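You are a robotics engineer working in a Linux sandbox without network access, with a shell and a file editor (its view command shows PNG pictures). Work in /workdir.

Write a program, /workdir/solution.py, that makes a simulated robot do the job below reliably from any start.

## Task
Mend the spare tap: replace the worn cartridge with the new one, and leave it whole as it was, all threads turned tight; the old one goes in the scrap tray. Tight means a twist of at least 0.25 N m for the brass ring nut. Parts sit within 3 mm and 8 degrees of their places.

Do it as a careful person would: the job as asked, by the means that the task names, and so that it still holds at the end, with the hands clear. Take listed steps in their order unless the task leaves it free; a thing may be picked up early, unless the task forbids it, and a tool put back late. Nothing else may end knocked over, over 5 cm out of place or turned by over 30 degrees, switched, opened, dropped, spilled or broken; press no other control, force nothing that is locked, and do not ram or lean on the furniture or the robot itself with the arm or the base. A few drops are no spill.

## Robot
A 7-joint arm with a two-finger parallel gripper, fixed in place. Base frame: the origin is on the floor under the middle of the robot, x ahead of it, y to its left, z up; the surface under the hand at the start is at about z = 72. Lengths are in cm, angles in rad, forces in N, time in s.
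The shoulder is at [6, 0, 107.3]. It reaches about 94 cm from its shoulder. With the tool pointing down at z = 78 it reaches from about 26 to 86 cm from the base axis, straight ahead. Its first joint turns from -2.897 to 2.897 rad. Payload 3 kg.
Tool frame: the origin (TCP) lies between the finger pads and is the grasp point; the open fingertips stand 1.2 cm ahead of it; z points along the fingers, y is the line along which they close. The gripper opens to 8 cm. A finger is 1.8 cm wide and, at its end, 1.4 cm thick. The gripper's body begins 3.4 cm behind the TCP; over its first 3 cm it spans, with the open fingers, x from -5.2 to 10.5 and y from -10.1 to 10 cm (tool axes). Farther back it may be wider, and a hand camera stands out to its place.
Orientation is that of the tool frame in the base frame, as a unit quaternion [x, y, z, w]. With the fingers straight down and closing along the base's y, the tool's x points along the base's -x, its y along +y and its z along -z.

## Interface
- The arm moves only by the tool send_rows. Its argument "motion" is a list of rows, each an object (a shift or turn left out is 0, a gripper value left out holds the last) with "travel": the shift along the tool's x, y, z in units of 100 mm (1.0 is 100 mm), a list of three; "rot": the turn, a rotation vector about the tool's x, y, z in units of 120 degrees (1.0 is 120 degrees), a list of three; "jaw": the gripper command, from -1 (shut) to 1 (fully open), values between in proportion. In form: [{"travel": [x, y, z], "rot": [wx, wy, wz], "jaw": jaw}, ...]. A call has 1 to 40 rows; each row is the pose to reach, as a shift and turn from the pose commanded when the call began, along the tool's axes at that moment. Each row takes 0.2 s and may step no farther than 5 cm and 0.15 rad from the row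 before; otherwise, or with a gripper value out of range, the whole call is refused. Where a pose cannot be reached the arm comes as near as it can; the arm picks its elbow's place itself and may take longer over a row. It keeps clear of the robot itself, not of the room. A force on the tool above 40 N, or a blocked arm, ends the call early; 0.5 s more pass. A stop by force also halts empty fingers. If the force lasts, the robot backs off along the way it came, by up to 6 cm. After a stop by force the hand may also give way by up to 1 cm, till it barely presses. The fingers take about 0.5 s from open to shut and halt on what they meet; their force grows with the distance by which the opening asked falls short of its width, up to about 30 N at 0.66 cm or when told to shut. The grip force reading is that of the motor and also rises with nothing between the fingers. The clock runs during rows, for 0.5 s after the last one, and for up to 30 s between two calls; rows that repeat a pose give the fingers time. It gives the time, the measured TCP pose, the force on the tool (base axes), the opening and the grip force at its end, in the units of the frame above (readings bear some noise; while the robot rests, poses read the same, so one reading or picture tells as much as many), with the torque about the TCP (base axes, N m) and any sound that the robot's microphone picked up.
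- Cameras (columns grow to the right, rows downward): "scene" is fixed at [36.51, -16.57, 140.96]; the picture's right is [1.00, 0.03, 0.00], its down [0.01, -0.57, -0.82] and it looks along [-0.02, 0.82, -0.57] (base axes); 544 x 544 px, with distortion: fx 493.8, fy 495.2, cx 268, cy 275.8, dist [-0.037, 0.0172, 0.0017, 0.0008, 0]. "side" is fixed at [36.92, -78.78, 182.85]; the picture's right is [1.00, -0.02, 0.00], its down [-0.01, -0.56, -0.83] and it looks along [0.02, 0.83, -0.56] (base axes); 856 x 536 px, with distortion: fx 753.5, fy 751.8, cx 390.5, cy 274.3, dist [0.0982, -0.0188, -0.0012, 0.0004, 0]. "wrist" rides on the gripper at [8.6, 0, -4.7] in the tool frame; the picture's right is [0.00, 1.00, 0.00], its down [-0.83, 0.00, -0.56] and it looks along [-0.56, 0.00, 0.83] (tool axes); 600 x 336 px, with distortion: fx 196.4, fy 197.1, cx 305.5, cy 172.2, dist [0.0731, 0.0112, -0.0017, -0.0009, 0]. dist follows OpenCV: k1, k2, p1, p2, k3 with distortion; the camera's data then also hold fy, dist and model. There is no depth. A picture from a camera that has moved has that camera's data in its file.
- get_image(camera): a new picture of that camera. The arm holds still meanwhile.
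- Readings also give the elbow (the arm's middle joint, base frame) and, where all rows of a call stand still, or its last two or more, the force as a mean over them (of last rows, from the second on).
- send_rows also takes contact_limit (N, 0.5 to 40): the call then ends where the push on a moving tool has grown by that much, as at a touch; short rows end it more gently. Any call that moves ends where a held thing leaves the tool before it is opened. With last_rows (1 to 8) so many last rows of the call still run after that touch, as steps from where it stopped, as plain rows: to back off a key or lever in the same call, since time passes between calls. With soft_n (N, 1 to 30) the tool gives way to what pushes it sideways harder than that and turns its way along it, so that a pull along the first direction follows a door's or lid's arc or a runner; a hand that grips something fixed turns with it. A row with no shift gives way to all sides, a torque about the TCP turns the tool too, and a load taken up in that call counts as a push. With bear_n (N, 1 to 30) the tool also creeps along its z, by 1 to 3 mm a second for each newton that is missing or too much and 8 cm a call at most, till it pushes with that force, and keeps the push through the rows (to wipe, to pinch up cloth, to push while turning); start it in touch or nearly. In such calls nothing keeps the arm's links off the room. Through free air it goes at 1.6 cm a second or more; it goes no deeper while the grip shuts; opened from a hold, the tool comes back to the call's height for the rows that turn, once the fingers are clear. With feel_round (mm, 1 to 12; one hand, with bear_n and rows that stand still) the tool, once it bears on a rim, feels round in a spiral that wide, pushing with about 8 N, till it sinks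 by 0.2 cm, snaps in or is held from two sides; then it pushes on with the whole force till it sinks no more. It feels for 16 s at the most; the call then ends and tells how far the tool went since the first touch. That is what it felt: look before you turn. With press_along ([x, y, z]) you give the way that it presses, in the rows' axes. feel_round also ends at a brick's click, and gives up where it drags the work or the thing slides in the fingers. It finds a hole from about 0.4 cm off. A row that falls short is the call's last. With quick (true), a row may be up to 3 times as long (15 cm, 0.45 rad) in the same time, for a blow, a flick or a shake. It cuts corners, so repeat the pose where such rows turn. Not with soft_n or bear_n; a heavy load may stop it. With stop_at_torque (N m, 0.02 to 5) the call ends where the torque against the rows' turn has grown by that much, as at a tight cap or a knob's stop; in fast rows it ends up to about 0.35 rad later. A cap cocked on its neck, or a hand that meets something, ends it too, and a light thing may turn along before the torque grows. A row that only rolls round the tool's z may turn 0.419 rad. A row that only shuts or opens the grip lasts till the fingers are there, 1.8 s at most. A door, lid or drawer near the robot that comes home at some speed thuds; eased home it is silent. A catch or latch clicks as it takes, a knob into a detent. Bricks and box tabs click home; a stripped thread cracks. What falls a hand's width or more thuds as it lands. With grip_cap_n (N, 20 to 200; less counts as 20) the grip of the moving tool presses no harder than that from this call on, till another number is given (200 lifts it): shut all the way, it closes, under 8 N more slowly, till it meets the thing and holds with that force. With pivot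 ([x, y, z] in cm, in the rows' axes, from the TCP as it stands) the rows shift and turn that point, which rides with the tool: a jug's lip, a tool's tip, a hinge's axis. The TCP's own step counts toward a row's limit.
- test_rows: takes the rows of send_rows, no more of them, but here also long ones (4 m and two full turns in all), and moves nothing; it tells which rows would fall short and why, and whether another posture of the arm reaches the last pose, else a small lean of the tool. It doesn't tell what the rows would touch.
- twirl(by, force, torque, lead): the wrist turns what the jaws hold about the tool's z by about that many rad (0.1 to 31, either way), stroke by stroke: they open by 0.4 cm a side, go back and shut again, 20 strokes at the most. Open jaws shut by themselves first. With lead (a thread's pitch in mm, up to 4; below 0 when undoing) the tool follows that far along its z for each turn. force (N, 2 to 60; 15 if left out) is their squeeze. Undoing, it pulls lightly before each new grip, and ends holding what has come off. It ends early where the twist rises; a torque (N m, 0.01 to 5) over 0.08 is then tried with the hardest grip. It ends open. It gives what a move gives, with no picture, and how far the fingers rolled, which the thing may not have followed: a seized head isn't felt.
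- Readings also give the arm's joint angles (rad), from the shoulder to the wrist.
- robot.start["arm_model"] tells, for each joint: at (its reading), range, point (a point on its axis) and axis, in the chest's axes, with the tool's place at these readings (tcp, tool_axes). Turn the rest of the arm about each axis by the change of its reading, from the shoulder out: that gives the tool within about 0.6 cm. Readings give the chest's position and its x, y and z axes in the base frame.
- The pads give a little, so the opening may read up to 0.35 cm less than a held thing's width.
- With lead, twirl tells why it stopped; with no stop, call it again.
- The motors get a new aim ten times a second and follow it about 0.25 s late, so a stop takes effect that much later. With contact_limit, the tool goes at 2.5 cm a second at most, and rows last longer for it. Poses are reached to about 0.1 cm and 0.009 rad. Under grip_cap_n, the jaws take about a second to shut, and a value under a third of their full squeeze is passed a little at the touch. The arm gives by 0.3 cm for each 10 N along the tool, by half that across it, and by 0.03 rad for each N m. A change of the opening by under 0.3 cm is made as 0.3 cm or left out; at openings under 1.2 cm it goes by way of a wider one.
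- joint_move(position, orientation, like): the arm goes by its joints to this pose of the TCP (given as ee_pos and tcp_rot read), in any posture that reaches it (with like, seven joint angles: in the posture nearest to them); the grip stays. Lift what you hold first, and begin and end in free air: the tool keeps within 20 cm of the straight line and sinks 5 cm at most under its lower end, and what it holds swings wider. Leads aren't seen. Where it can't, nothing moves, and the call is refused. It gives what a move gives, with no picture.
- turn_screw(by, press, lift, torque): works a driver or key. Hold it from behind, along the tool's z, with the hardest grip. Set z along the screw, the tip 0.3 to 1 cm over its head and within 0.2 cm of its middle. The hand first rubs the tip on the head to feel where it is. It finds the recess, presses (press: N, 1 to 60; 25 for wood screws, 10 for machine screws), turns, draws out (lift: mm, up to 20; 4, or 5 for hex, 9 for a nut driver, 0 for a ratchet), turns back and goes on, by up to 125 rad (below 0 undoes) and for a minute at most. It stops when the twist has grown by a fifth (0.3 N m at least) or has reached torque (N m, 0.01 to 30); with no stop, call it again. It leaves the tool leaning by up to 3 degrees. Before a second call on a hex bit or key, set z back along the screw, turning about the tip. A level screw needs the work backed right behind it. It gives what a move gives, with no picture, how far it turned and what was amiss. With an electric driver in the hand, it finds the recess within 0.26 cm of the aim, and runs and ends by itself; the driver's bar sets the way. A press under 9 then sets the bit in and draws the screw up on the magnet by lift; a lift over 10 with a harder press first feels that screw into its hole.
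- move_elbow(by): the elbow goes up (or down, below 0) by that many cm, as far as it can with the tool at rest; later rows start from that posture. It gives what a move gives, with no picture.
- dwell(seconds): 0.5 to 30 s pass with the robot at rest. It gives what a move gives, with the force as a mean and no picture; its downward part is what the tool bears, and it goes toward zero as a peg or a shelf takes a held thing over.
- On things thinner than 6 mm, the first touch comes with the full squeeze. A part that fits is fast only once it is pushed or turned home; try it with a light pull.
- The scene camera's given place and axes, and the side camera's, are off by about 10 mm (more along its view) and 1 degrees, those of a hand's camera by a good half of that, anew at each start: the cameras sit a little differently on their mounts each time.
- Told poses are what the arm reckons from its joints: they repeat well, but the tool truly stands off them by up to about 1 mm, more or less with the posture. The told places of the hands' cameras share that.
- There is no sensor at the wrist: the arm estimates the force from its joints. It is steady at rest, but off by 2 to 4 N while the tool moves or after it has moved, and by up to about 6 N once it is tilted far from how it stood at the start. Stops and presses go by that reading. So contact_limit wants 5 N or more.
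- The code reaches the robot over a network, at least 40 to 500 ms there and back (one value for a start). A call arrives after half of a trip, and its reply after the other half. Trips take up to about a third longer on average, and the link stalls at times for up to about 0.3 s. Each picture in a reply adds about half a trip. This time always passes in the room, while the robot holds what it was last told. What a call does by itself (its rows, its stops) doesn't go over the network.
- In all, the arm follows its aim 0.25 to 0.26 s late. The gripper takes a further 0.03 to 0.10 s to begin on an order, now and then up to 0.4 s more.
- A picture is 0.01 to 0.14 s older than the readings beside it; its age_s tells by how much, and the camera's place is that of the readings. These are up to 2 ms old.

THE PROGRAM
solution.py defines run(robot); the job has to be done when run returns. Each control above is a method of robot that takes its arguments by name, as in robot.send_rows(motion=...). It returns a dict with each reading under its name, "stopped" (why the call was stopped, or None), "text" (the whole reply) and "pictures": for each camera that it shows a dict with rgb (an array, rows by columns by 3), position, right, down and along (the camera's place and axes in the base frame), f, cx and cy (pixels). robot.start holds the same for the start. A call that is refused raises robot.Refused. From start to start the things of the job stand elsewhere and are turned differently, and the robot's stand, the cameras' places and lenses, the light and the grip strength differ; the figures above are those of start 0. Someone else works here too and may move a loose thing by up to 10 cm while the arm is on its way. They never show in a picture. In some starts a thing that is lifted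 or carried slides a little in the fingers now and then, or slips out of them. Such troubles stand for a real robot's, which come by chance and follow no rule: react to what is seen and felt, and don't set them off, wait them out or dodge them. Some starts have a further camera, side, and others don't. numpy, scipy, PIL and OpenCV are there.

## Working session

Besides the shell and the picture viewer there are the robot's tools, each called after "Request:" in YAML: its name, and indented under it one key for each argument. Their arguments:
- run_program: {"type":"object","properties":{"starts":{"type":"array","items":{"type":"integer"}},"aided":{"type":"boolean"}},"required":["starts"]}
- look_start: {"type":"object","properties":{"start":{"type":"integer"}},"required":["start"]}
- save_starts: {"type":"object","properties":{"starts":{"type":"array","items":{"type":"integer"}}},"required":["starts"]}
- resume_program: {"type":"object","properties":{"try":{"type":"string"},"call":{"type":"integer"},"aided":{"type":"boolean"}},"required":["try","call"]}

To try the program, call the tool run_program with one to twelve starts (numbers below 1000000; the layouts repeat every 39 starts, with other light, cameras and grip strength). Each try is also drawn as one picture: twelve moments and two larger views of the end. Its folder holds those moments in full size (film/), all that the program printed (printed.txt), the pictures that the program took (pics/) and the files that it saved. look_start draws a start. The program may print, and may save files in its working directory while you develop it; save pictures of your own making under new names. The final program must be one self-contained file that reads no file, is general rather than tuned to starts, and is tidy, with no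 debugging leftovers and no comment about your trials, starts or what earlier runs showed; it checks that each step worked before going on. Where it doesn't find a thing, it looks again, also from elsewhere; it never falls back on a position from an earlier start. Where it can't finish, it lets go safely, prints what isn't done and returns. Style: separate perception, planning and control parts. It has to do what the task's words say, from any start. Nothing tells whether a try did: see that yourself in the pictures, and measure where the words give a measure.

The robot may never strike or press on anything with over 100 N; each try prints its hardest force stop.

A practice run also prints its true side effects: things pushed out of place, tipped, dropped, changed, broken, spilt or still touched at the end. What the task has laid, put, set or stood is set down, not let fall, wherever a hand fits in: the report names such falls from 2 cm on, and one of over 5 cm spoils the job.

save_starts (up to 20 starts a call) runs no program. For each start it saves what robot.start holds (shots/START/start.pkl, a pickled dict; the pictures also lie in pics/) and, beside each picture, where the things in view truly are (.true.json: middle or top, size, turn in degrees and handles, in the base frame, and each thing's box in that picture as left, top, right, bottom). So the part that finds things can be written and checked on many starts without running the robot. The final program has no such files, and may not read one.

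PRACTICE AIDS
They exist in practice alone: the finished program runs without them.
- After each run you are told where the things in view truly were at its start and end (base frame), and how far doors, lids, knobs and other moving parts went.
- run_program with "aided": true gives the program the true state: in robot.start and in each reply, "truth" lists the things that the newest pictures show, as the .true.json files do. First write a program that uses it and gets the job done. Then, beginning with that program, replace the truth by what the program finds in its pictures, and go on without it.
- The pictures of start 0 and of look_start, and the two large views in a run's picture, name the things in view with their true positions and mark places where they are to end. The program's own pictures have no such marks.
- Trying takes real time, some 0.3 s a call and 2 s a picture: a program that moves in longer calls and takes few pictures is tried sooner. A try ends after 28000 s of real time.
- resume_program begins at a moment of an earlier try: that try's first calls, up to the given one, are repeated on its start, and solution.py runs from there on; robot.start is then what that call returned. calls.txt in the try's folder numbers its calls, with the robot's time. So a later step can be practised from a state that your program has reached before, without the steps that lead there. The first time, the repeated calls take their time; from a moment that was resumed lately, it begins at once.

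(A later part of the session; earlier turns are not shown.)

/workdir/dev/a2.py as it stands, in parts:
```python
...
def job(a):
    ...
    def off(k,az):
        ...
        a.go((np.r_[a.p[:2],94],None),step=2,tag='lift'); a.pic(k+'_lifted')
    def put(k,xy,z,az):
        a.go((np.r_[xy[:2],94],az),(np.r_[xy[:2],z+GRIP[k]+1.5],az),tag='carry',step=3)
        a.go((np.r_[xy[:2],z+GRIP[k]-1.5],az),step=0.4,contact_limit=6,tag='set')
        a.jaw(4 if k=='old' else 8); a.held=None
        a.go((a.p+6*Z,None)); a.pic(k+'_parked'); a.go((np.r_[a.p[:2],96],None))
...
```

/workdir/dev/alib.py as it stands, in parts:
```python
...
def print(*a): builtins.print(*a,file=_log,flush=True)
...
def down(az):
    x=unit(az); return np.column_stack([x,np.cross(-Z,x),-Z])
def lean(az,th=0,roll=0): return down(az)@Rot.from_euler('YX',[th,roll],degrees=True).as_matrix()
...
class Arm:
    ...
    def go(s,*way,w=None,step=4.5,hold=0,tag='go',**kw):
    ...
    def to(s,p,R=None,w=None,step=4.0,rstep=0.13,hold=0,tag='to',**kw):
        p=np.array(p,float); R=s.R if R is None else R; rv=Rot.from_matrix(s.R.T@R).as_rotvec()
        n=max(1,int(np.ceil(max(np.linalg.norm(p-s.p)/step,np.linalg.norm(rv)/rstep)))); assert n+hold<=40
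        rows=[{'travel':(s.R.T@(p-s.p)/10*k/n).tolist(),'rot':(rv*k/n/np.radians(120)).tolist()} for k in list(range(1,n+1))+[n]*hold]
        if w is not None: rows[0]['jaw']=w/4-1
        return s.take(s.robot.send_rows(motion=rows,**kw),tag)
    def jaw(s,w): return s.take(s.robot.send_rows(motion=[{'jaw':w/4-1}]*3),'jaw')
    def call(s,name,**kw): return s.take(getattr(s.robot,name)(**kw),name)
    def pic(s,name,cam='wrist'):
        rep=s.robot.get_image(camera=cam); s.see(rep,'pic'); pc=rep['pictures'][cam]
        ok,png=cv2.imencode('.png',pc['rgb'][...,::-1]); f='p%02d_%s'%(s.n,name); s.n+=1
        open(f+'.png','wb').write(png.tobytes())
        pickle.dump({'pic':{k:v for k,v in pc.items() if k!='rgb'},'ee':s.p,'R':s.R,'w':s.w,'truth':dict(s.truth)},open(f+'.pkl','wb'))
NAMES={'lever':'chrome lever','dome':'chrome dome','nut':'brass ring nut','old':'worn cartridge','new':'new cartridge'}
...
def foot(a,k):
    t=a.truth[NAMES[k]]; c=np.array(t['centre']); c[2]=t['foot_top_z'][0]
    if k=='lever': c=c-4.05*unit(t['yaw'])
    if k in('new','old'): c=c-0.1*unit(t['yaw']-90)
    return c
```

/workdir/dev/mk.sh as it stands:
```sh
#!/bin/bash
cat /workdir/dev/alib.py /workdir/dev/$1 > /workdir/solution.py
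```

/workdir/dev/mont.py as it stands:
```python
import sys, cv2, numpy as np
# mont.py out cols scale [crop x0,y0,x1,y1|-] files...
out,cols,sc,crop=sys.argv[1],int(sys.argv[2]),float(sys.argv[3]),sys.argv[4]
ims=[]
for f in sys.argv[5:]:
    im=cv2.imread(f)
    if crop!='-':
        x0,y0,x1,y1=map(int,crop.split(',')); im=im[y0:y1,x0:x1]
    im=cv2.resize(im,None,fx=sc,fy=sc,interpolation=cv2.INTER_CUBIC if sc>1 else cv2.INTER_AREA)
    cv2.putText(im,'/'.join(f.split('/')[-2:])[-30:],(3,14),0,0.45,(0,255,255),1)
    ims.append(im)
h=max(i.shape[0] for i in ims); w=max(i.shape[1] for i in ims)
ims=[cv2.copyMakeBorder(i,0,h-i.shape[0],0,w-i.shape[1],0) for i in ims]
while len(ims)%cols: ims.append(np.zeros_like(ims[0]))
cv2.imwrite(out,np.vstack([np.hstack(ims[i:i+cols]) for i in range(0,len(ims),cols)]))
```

View /workdir/v/m.png

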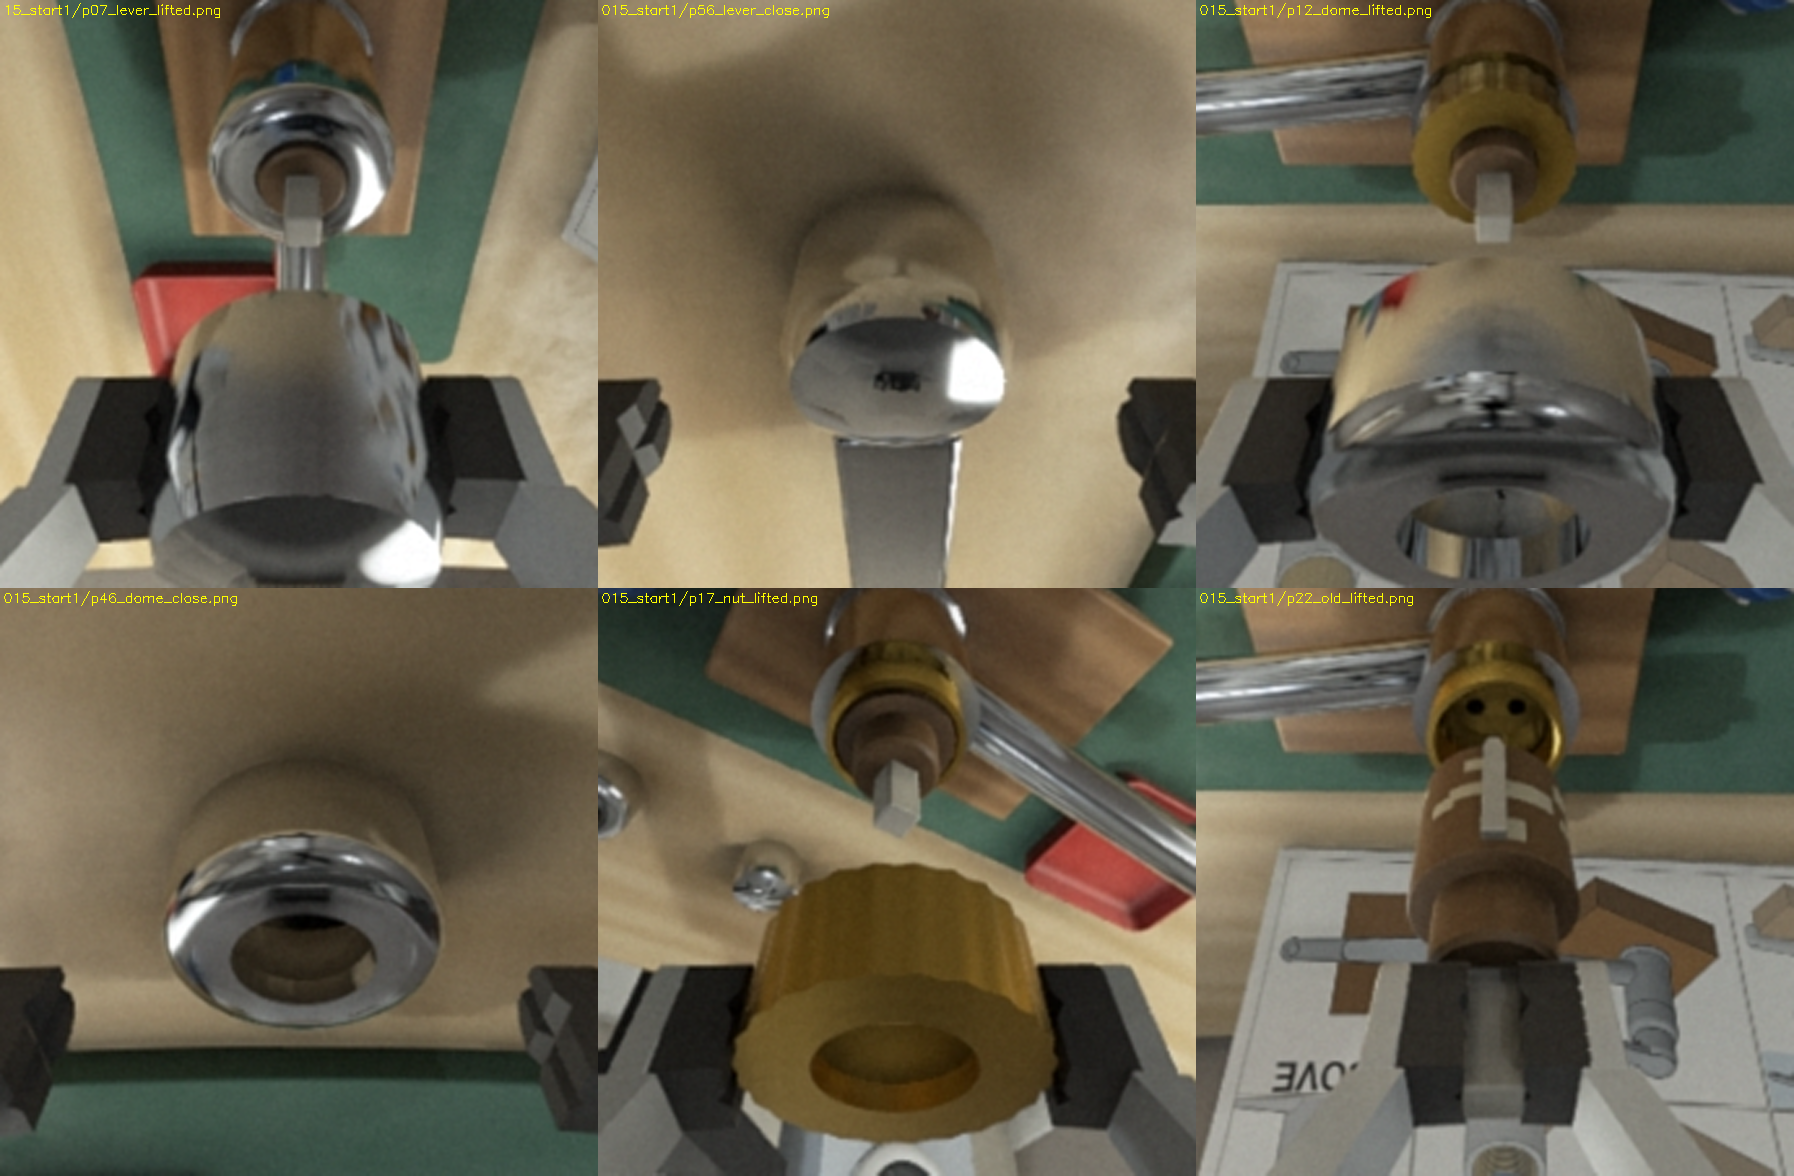

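```bash
cd /workdir/dev && python - <<'E'
s=open('a2.py').read()
i=s.index("    def put(k,xy,z,az):")
s=s[:i]+'''    rng=np.random.default_rng(int(abs(a.robot.start['ee_pos'][0]*1000)))
    spots=[(2,-21),(-10,-20),(-20,-16),(12,-17),(-4,-9.5),(7,-4),(-14,-8),(-3,-14)]
    order=rng.permutation(len(spots)); cnt=[0]
    def drop(k):
        u,v=spots[order[cnt[0]]]; cnt[0]+=1
        az=a.az if k=='lever' else 330
        if k=='lever' and v>-12: u,v=-2,-13
        z=94 if v>-12 else rng.uniform(82,92)
        try:
            a.go((P(u,v,95),az)); 
            if v<-12: a.to(P(u,v,z),lean(az,rng.uniform(10,70),rng.uniform(-30,30)))
            else: a.to(P(u,v,z),lean(az,rng.uniform(0,20),rng.uniform(-15,15)))
        except Lost: pass
        a.held=None; a.jaw(8); a.call('dwell',seconds=2); a.to(P(u,v,99),down(az)); a.pic('x','scene'); a.pic(k+'_over')
        t=a.truth[NAMES[k]]; print('REST',k,t); f=np.array(t['centre'])*[1,1,0]
        if t['centre'][2]<70: return
        loc=np.array([(f-c)@U,(f-c)@V]); h=96 if abs(loc[1])<14 else 90
        for az in (135,255,375):
            a.go((f+96*Z,az),(f+h*Z,az)); a.pic(k+'_look')
        if loc[1]<-12 or loc[0]<-14:
            a.go((f+h*Z,270),(f+(t['centre'][2]+7)*Z,270)); a.pic(k+'_look')
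        a.go((np.r_[a.p[:2],98],None))
    for k,az in(('lever',135),('dome',225),('nut',135),('old',225)):
        try: off(k,az)
        except Lost: a.held=None; a.jaw(8); a.go((np.r_[a.p[:2],98],None)); off(k,az)
        drop(k)
    f=foot(a,'new'); rib=a.truth[NAMES['new']]['yaw']-90; az=(rib-180)%90+180
    a.go((np.r_[f[:2],96],az),w=8); a.go((f+12*Z,az)); a.pic('new_near'); a.call('dwell',seconds=2); a.pic('new_near'); f=foot(a,'new')
    a.go((f+12*Z,az),(f+6.35*Z,az),step=2); a.jaw(0); a.go((np.r_[a.p[:2],95],None)); drop('new')
    for u,v,z,az in((2,-8,105,225),(0,-14,104,225),(-10,-10,104,135),(10,-10,104,315)):
        a.go((P(u,v,z),az)); a.pic('all')
    print(a.truth)
'''
open('e15.py','w').write(s)
E
bash mk.sh e15.py
```

```text
(no output)
```

Request:
run_program:
  starts: [0,2,3,7,8,9,13,20,22,29]
  aided: true

```text
start 0: the program ran to its end; ended at 270 s after 149 calls; force stops 0; side effects: tap worn was dropped, not set down; picture: runs/022_start0/film.png
truly, at the start (base frame, cm): new cartridge middle [27.2, 68.1, 76.5], turned -5.0 degrees; chrome dome middle [40.7, 60.5, 85.5], turned -45.0 degrees; chrome lever middle [43.5, 57.6, 89.0], turned -45.0 degrees; scrap tray top [51.6, 41.0, 73.4], turned -45.0 degrees
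truly, at the end (base frame, cm): new cartridge middle [42.4, 45.3, 74.7], turned -43.0 degrees; brass ring nut middle [20.8, 50.6, 73.0], turned -44.0 degrees; chrome dome middle [17.2, 61.9, 73.3], turned 64.0 degrees; chrome lever middle [29.3, 41.4, 74.2], turned -48.0 degrees; worn cartridge middle [11.1, 49.7, 73.8], turned 89.0 degrees; scrap tray top [51.6, 41.0, 73.4], turned -45.0 degrees; spare tap middle [44.3, 56.7, 79.3], turned -45.0 degrees; scrap tray middle [51.6, 41.0, 74.1], turned -45.0 degrees; green work board middle [42.1, 59.0, 72.5], turned -45.0 degrees; tap leaflet middle [65.8, 69.1, 85.3], turned -43.0 degrees
done

start 2: the program ran to its end; ended at 314 s after 147 calls; force stops 0; side effects: tap worn was dropped, not set down; picture: runs/022_start2/film.png
truly, at the start (base frame, cm): new cartridge middle [41.0, 66.1, 76.5], turned -88.0 degrees; chrome dome middle [51.3, 56.9, 85.5], turned -45.0 degrees; chrome lever middle [54.1, 54.0, 89.0], turned -45.0 degrees; scrap tray top [62.2, 37.5, 73.4], turned -45.0 degrees
truly, at the end (base frame, cm): 
done

start 3: the program ran to its end; ended at 331 s after 147 calls; force stops 0; side effects: tap worn was dropped, not set down; picture: runs/022_start3/film.png
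truly, at the start (base frame, cm): new cartridge middle [33.4, 69.2, 76.5], turned 31.0 degrees; chrome dome middle [44.2, 64.0, 85.5], turned -45.0 degrees; chrome lever middle [47.1, 61.1, 89.0], turned -45.0 degrees; scrap tray top [55.2, 44.5, 73.4], turned -45.0 degrees
truly, at the end (base frame, cm): new cartridge middle [51.6, 50.0, 76.1], turned -169.0 degrees; brass ring nut middle [47.8, 46.8, 75.3], turned -35.0 degrees; chrome dome middle [35.1, 45.0, 73.3], turned 43.0 degrees; chrome lever middle [32.8, 41.3, 73.7], turned -19.0 degrees; worn cartridge middle [30.3, 54.3, 73.8], turned 160.0 degrees; scrap tray top [55.2, 44.5, 73.4], turned -45.0 degrees; spare tap middle [47.8, 60.3, 79.3], turned -45.0 degrees; scrap tray middle [55.2, 44.5, 74.1], turned -45.0 degrees; green work board middle [45.6, 62.6, 72.5], turned -45.0 degrees; tap leaflet middle [72.8, 74.4, 85.3], turned -47.0 degrees
done

start 7: the program ran to its end; ended at 269 s after 147 calls; force stops 0; side effects: tap worn was dropped, not set down; picture: runs/022_start7/film.png
truly, at the start (base frame, cm): new cartridge middle [38.8, 58.7, 76.5], turned 113.0 degrees; chrome dome middle [51.3, 49.9, 85.5], turned -45.0 degrees; chrome lever middle [54.1, 47.0, 89.0], turned -45.0 degrees; scrap tray top [62.2, 30.4, 73.4], turned -45.0 degrees
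truly, at the end (base frame, cm): new cartridge middle [41.2, 50.4, 74.8], turned -163.0 degrees; brass ring nut middle [41.3, 39.3, 73.5], turned -95.0 degrees; chrome dome middle [44.9, 43.7, 74.3], turned 152.0 degrees; chrome lever middle [37.6, 42.6, 73.6], turned -49.0 degrees; worn cartridge middle [36.4, 36.5, 73.7], turned 69.0 degrees; scrap tray top [62.2, 30.4, 73.4], turned -45.0 degrees; spare tap middle [54.9, 46.2, 79.3], turned -45.0 degrees; scrap tray middle [62.2, 30.4, 74.1], turned -45.0 degrees; green work board middle [52.7, 48.4, 72.5], turned -45.0 degrees; tap leaflet middle [67.1, 70.0, 85.3], turned -45.0 degrees
done

start 8: the program ran to its end; ended at 253 s after 142 calls; force stops 0; side effects: tap handle on the floor; tap worn was dropped, not set down; picture: runs/022_start8/film.png
truly, at the start (base frame, cm): new cartridge middle [34.3, 54.0, 76.5], turned -5.0 degrees; chrome dome middle [47.7, 46.3, 85.5], turned -45.0 degrees; chrome lever middle [50.6, 43.4, 89.0], turned -45.0 degrees; scrap tray top [58.7, 26.9, 73.4], turned -45.0 degrees; spare tap middle [51.4, 42.6, 79.3], turned -45.0 degrees; green work board middle [49.1, 44.9, 72.5], turned -45.0 degrees
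truly, at the end (base frame, cm): new cartridge middle [23.3, 43.9, 73.7], turned -93.0 degrees; brass ring nut middle [30.7, 31.7, 73.0], turned -154.0 degrees; chrome dome middle [21.2, 25.7, 73.3], turned -107.0 degrees; chrome lever middle [-22.6, 19.2, 2.2], turned -137.0 degrees; worn cartridge middle [43.2, 25.2, 73.8], turned 108.0 degrees; scrap tray top [58.7, 26.9, 73.4], turned -45.0 degrees; spare tap middle [51.4, 42.6, 79.3], turned -45.0 degrees; scrap tray middle [58.7, 26.9, 74.1], turned -45.0 degrees; green work board middle [49.1, 44.9, 72.5], turned -45.0 degrees; tap leaflet middle [64.4, 64.3, 85.3], turned -42.0 degrees
done

start 9: the program ran to its end; ended at 308 s after 147 calls; force stops 0; side effects: tap worn was dropped, not set down; picture: runs/022_start9/film.png
truly, at the start (base frame, cm): new cartridge middle [28.7, 63.0, 76.5], turned -17.0 degrees; chrome dome middle [40.7, 53.4, 85.5], turned -45.0 degrees; chrome lever middle [43.5, 50.5, 89.0], turned -45.0 degrees; scrap tray top [51.6, 33.9, 73.4], turned -45.0 degrees; spare tap middle [44.4, 49.7, 79.3], turned -45.0 degrees; green work board middle [42.1, 52.0, 72.5], turned -45.0 degrees; scrap tray middle [51.6, 33.9, 74.1], turned -45.0 degrees
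truly, at the end (base frame, cm): new cartridge middle [28.6, 63.0, 76.5], turned -13.0 degrees; brass ring nut middle [43.0, 46.1, 78.5], turned -91.0 degrees; chrome dome middle [33.3, 63.0, 74.3], turned -75.0 degrees; chrome lever middle [10.9, 43.3, 73.2], turned -145.0 degrees; worn cartridge middle [13.0, 58.5, 73.8], turned 78.0 degrees; scrap tray top [51.6, 33.9, 73.4], turned -45.0 degrees; spare tap middle [44.4, 49.7, 79.3], turned -45.0 degrees; scrap tray middle [51.6, 33.9, 74.1], turned -45.0 degrees; green work board middle [42.1, 52.0, 72.5], turned -45.0 degrees
done

start 13: the program ran to its end; ended at 291 s after 152 calls; force stops 0; side effects: tap worn was dropped, not set down; tap nut was dropped, not set down; tap cartridge was dropped, not set down; tap handle was dropped, not set down; picture: runs/022_start13/film.png
truly, at the start (base frame, cm): new cartridge middle [38.1, 67.2, 76.5], turned 118.0 degrees; chrome dome middle [51.3, 56.9, 85.5], turned -45.0 degrees; chrome lever middle [54.1, 54.0, 89.0], turned -45.0 degrees; scrap tray top [62.2, 37.5, 73.4], turned -45.0 degrees
truly, at the end (base frame, cm): new cartridge middle [55.4, 32.5, 73.9], turned -116.0 degrees; brass ring nut middle [28.7, 58.0, 73.0], turned -109.0 degrees; chrome dome middle [43.6, 53.3, 75.8], turned -176.0 degrees; chrome lever middle [26.9, 52.6, 74.2], turned 139.0 degrees; worn cartridge middle [59.5, 43.5, 76.0], turned 78.0 degrees; scrap tray top [62.4, 37.3, 73.4], turned -46.0 degrees; spare tap middle [54.9, 53.2, 79.3], turned -44.0 degrees; scrap tray middle [62.4, 37.3, 74.1], turned -46.0 degrees; green work board middle [52.7, 55.5, 72.5], turned -45.0 degrees
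done

start 20: the program ran to its end; ended at 256 s after 145 calls; force stops 0; side effects: tap worn was dropped, not set down; picture: runs/022_start20/film.png
truly, at the start (base frame, cm): new cartridge middle [30.6, 66.4, 76.5], turned -140.0 degrees; chrome dome middle [44.2, 56.9, 85.5], turned -45.0 degrees; chrome lever middle [47.1, 54.0, 89.0], turned -45.0 degrees; scrap tray top [55.2, 37.5, 73.4], turned -45.0 degrees
truly, at the end (base frame, cm): new cartridge middle [36.0, 31.4, 73.7], turned -66.0 degrees; brass ring nut middle [29.4, 58.4, 74.0], turned -87.0 degrees; chrome dome middle [34.3, 51.0, 74.9], turned 87.0 degrees; chrome lever middle [30.3, 53.0, 74.2], turned -25.0 degrees; worn cartridge middle [46.0, 48.9, 81.0], turned 56.0 degrees; scrap tray top [55.1, 37.5, 73.4], turned -45.0 degrees; spare tap middle [47.9, 53.2, 79.3], turned -45.0 degrees; scrap tray middle [55.1, 37.5, 74.1], turned -45.0 degrees; green work board middle [45.6, 55.5, 72.5], turned -45.0 degrees; tap leaflet middle [68.2, 68.9, 85.3], turned -42.0 degrees
done

start 22: the program ran to its end; ended at 311 s after 149 calls; force stops 0; side effects: tap worn was dropped, not set down; picture: runs/022_start22/film.png
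truly, at the start (base frame, cm): new cartridge middle [39.4, 63.6, 76.5], turned 145.0 degrees; chrome dome middle [51.3, 56.9, 85.5], turned -45.0 degrees; chrome lever middle [54.1, 54.0, 89.0], turned -45.0 degrees; scrap tray top [62.2, 37.5, 73.4], turned -45.0 degrees
truly, at the end (base frame, cm): new cartridge middle [38.7, 42.5, 73.8], turned 115.0 degrees; brass ring nut middle [49.0, 26.3, 73.0], turned 76.0 degrees; chrome dome middle [39.7, 57.3, 74.3], turned 98.0 degrees; chrome lever middle [38.0, 35.3, 74.2], turned 3.0 degrees; worn cartridge middle [26.5, 54.5, 73.7], turned -54.0 degrees; scrap tray top [62.2, 37.5, 73.4], turned -45.0 degrees; spare tap middle [55.0, 53.2, 79.3], turned -45.0 degrees; scrap tray middle [62.2, 37.5, 74.1], turned -45.0 degrees; green work board middle [52.7, 55.5, 72.5], turned -45.0 degrees; tap leaflet middle [70.6, 72.4, 85.3], turned -45.0 degrees
done

start 29: the program ran to its end; ended at 276 s after 160 calls; force stops 0; side effects: tap worn was dropped, not set down; picture: runs/022_start29/film.png
truly, at the start (base frame, cm): new cartridge middle [34.1, 63.0, 76.5], turned 29.0 degrees; chrome dome middle [47.7, 53.4, 85.5], turned -45.0 degrees; chrome lever middle [50.6, 50.5, 89.0], turned -45.0 degrees; scrap tray top [58.7, 33.9, 73.4], turned -45.0 degrees; scrap tray middle [58.7, 33.9, 74.1], turned -45.0 degrees
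truly, at the end (base frame, cm): new cartridge middle [14.1, 60.8, 73.7], turned -135.0 degrees; brass ring nut middle [46.6, 22.6, 73.0], turned 116.0 degrees; chrome dome middle [26.1, 51.0, 73.3], turned 58.0 degrees; chrome lever middle [41.1, 41.4, 73.7], turned -23.0 degrees; worn cartridge middle [33.1, 37.5, 73.9], turned 88.0 degrees; scrap tray top [58.7, 33.9, 73.4], turned -45.0 degrees; spare tap middle [51.4, 49.7, 79.3], turned -45.0 degrees; scrap tray middle [58.7, 33.9, 74.1], turned -45.0 degrees; green work board middle [49.1, 52.0, 72.5], turned -45.0 degrees; tap leaflet middle [62.4, 74.4, 85.3], turned -46.0 degrees
done
```

```bash
cd /workdir && grep -h REST runs/022_*/log.txt | sed "s/'name': '[a-z ]*', //; s/, 'box.*//; s/'size': \[[^]]*\], //" | sort | awk '{$1="";print}' | tr -d "'{}" | column -c 200; python dev/mont.py v/m.png 3 1 - $(for r in runs/022_*; do ls $r/p*_all.png | sed -n 2p; done | head -9)
```

```text
bash: column: command not found
```

View /workdir/v/m.png

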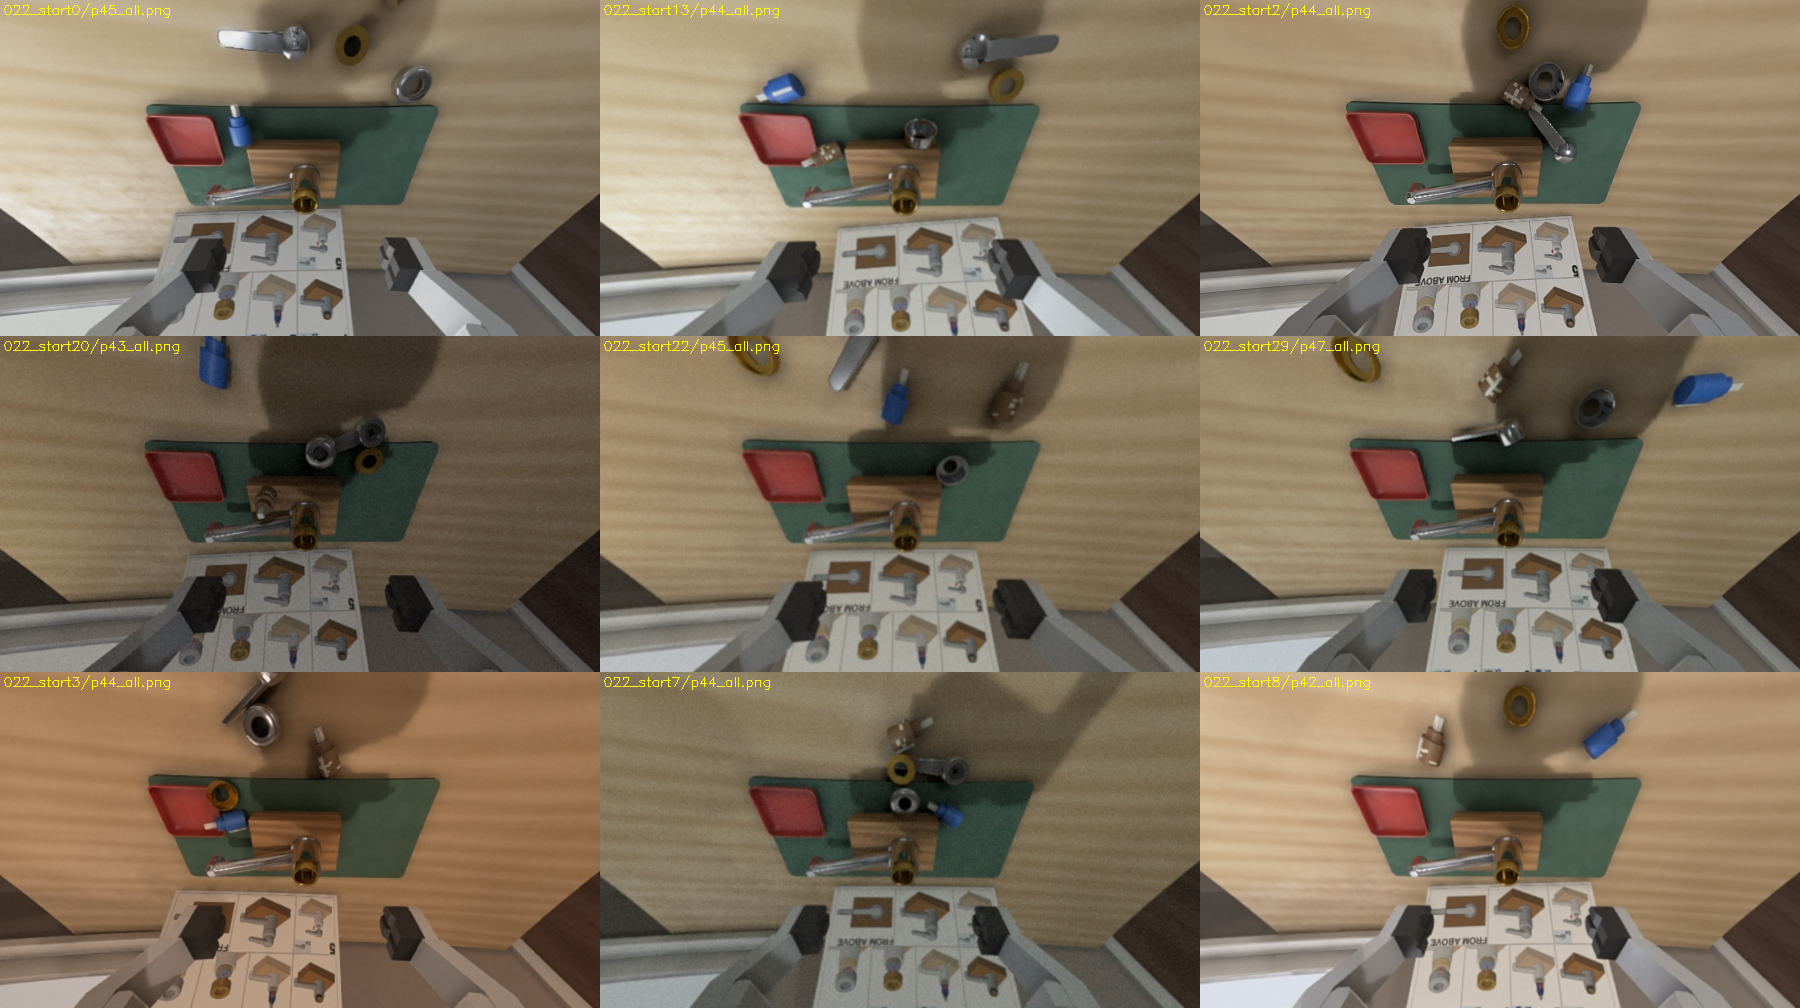

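```bash
cd /workdir && for r in runs/022_*; do grep -h REST $r/log.txt | python -c "
import sys
print('$r'[-7:],end=' ')
for l in sys.stdin:
    k=l.split()[1]; t=eval(l[l.index('{'):]); print('| %s tilt %3d z %.1f-%.1f'%(k,t['tilt'],*t['foot_top_z']),end=' ')
print()"; done; python dev/mont.py v/m.png 4 2.2 200,20,410,210 $(ls runs/022_start{3,9,29,0}/p*lever_look.png)
```

```text
_start0 | lever tilt   0 z 72.0-76.3 | dome tilt   0 z 72.0-74.6 | nut tilt   0 z 72.0-73.9 | old tilt  90 z 71.6-76.1 | new tilt  90 z 72.3-77.1 
start13 | lever tilt   0 z 72.0-76.3 | dome tilt 110 z 72.2-79.4 | nut tilt   0 z 72.0-73.9 | old tilt  63 z 72.2-79.8 | new tilt  90 z 71.9-75.8 
_start2 | lever tilt  23 z 69.8-78.7 | dome tilt 180 z 72.0-74.6 | nut tilt 180 z 72.0-73.9 | old tilt  83 z 71.5-77.0 | new tilt  14 z 87.4-95.2 
start20 | lever tilt 147 z 70.3-78.6 | dome tilt  18 z 72.8-77.1 | nut tilt   0 z 73.0-74.9 | old tilt   0 z 77.5-84.4 | new tilt  90 z 71.1-76.2 
start22 | lever tilt   0 z 72.0-76.3 | dome tilt 180 z 73.0-75.6 | nut tilt 180 z 72.0-73.9 | old tilt  90 z 71.1-76.2 | new tilt  90 z 72.0-75.5 
start29 | lever tilt  90 z 70.7-76.7 | dome tilt 180 z 72.0-74.6 | nut tilt 180 z 72.0-73.9 | old tilt  90 z 71.9-75.8 | new tilt  90 z 71.9-75.6 
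_start3 | lever tilt  90 z 70.7-76.7 | dome tilt   0 z 72.0-74.6 | nut tilt 139 z 72.8-77.8 | old tilt  90 z 71.3-76.3 | new tilt  62 z 72.3-79.9 
_start7 | lever tilt 162 z 70.4-77.0 | dome tilt  30 z 72.5-78.5 | nut tilt  13 z 71.8-75.2 | old tilt  90 z 71.7-75.8 | new tilt  90 z 73.0-76.5 
_start8 | lever tilt   0 z 0.0-4.3 | dome tilt 180 z 72.0-74.6 | nut tilt 180 z 72.0-73.9 | old tilt  90 z 71.3-76.4 | new tilt  90 z 71.1-76.2 
_start9 | lever tilt  23 z 68.8-77.7 | dome tilt   0 z 73.0-75.6 | nut tilt   0 z 77.5-79.4 | old tilt  90 z 71.8-75.7 | new tilt   0 z 73.0-79.9 
```

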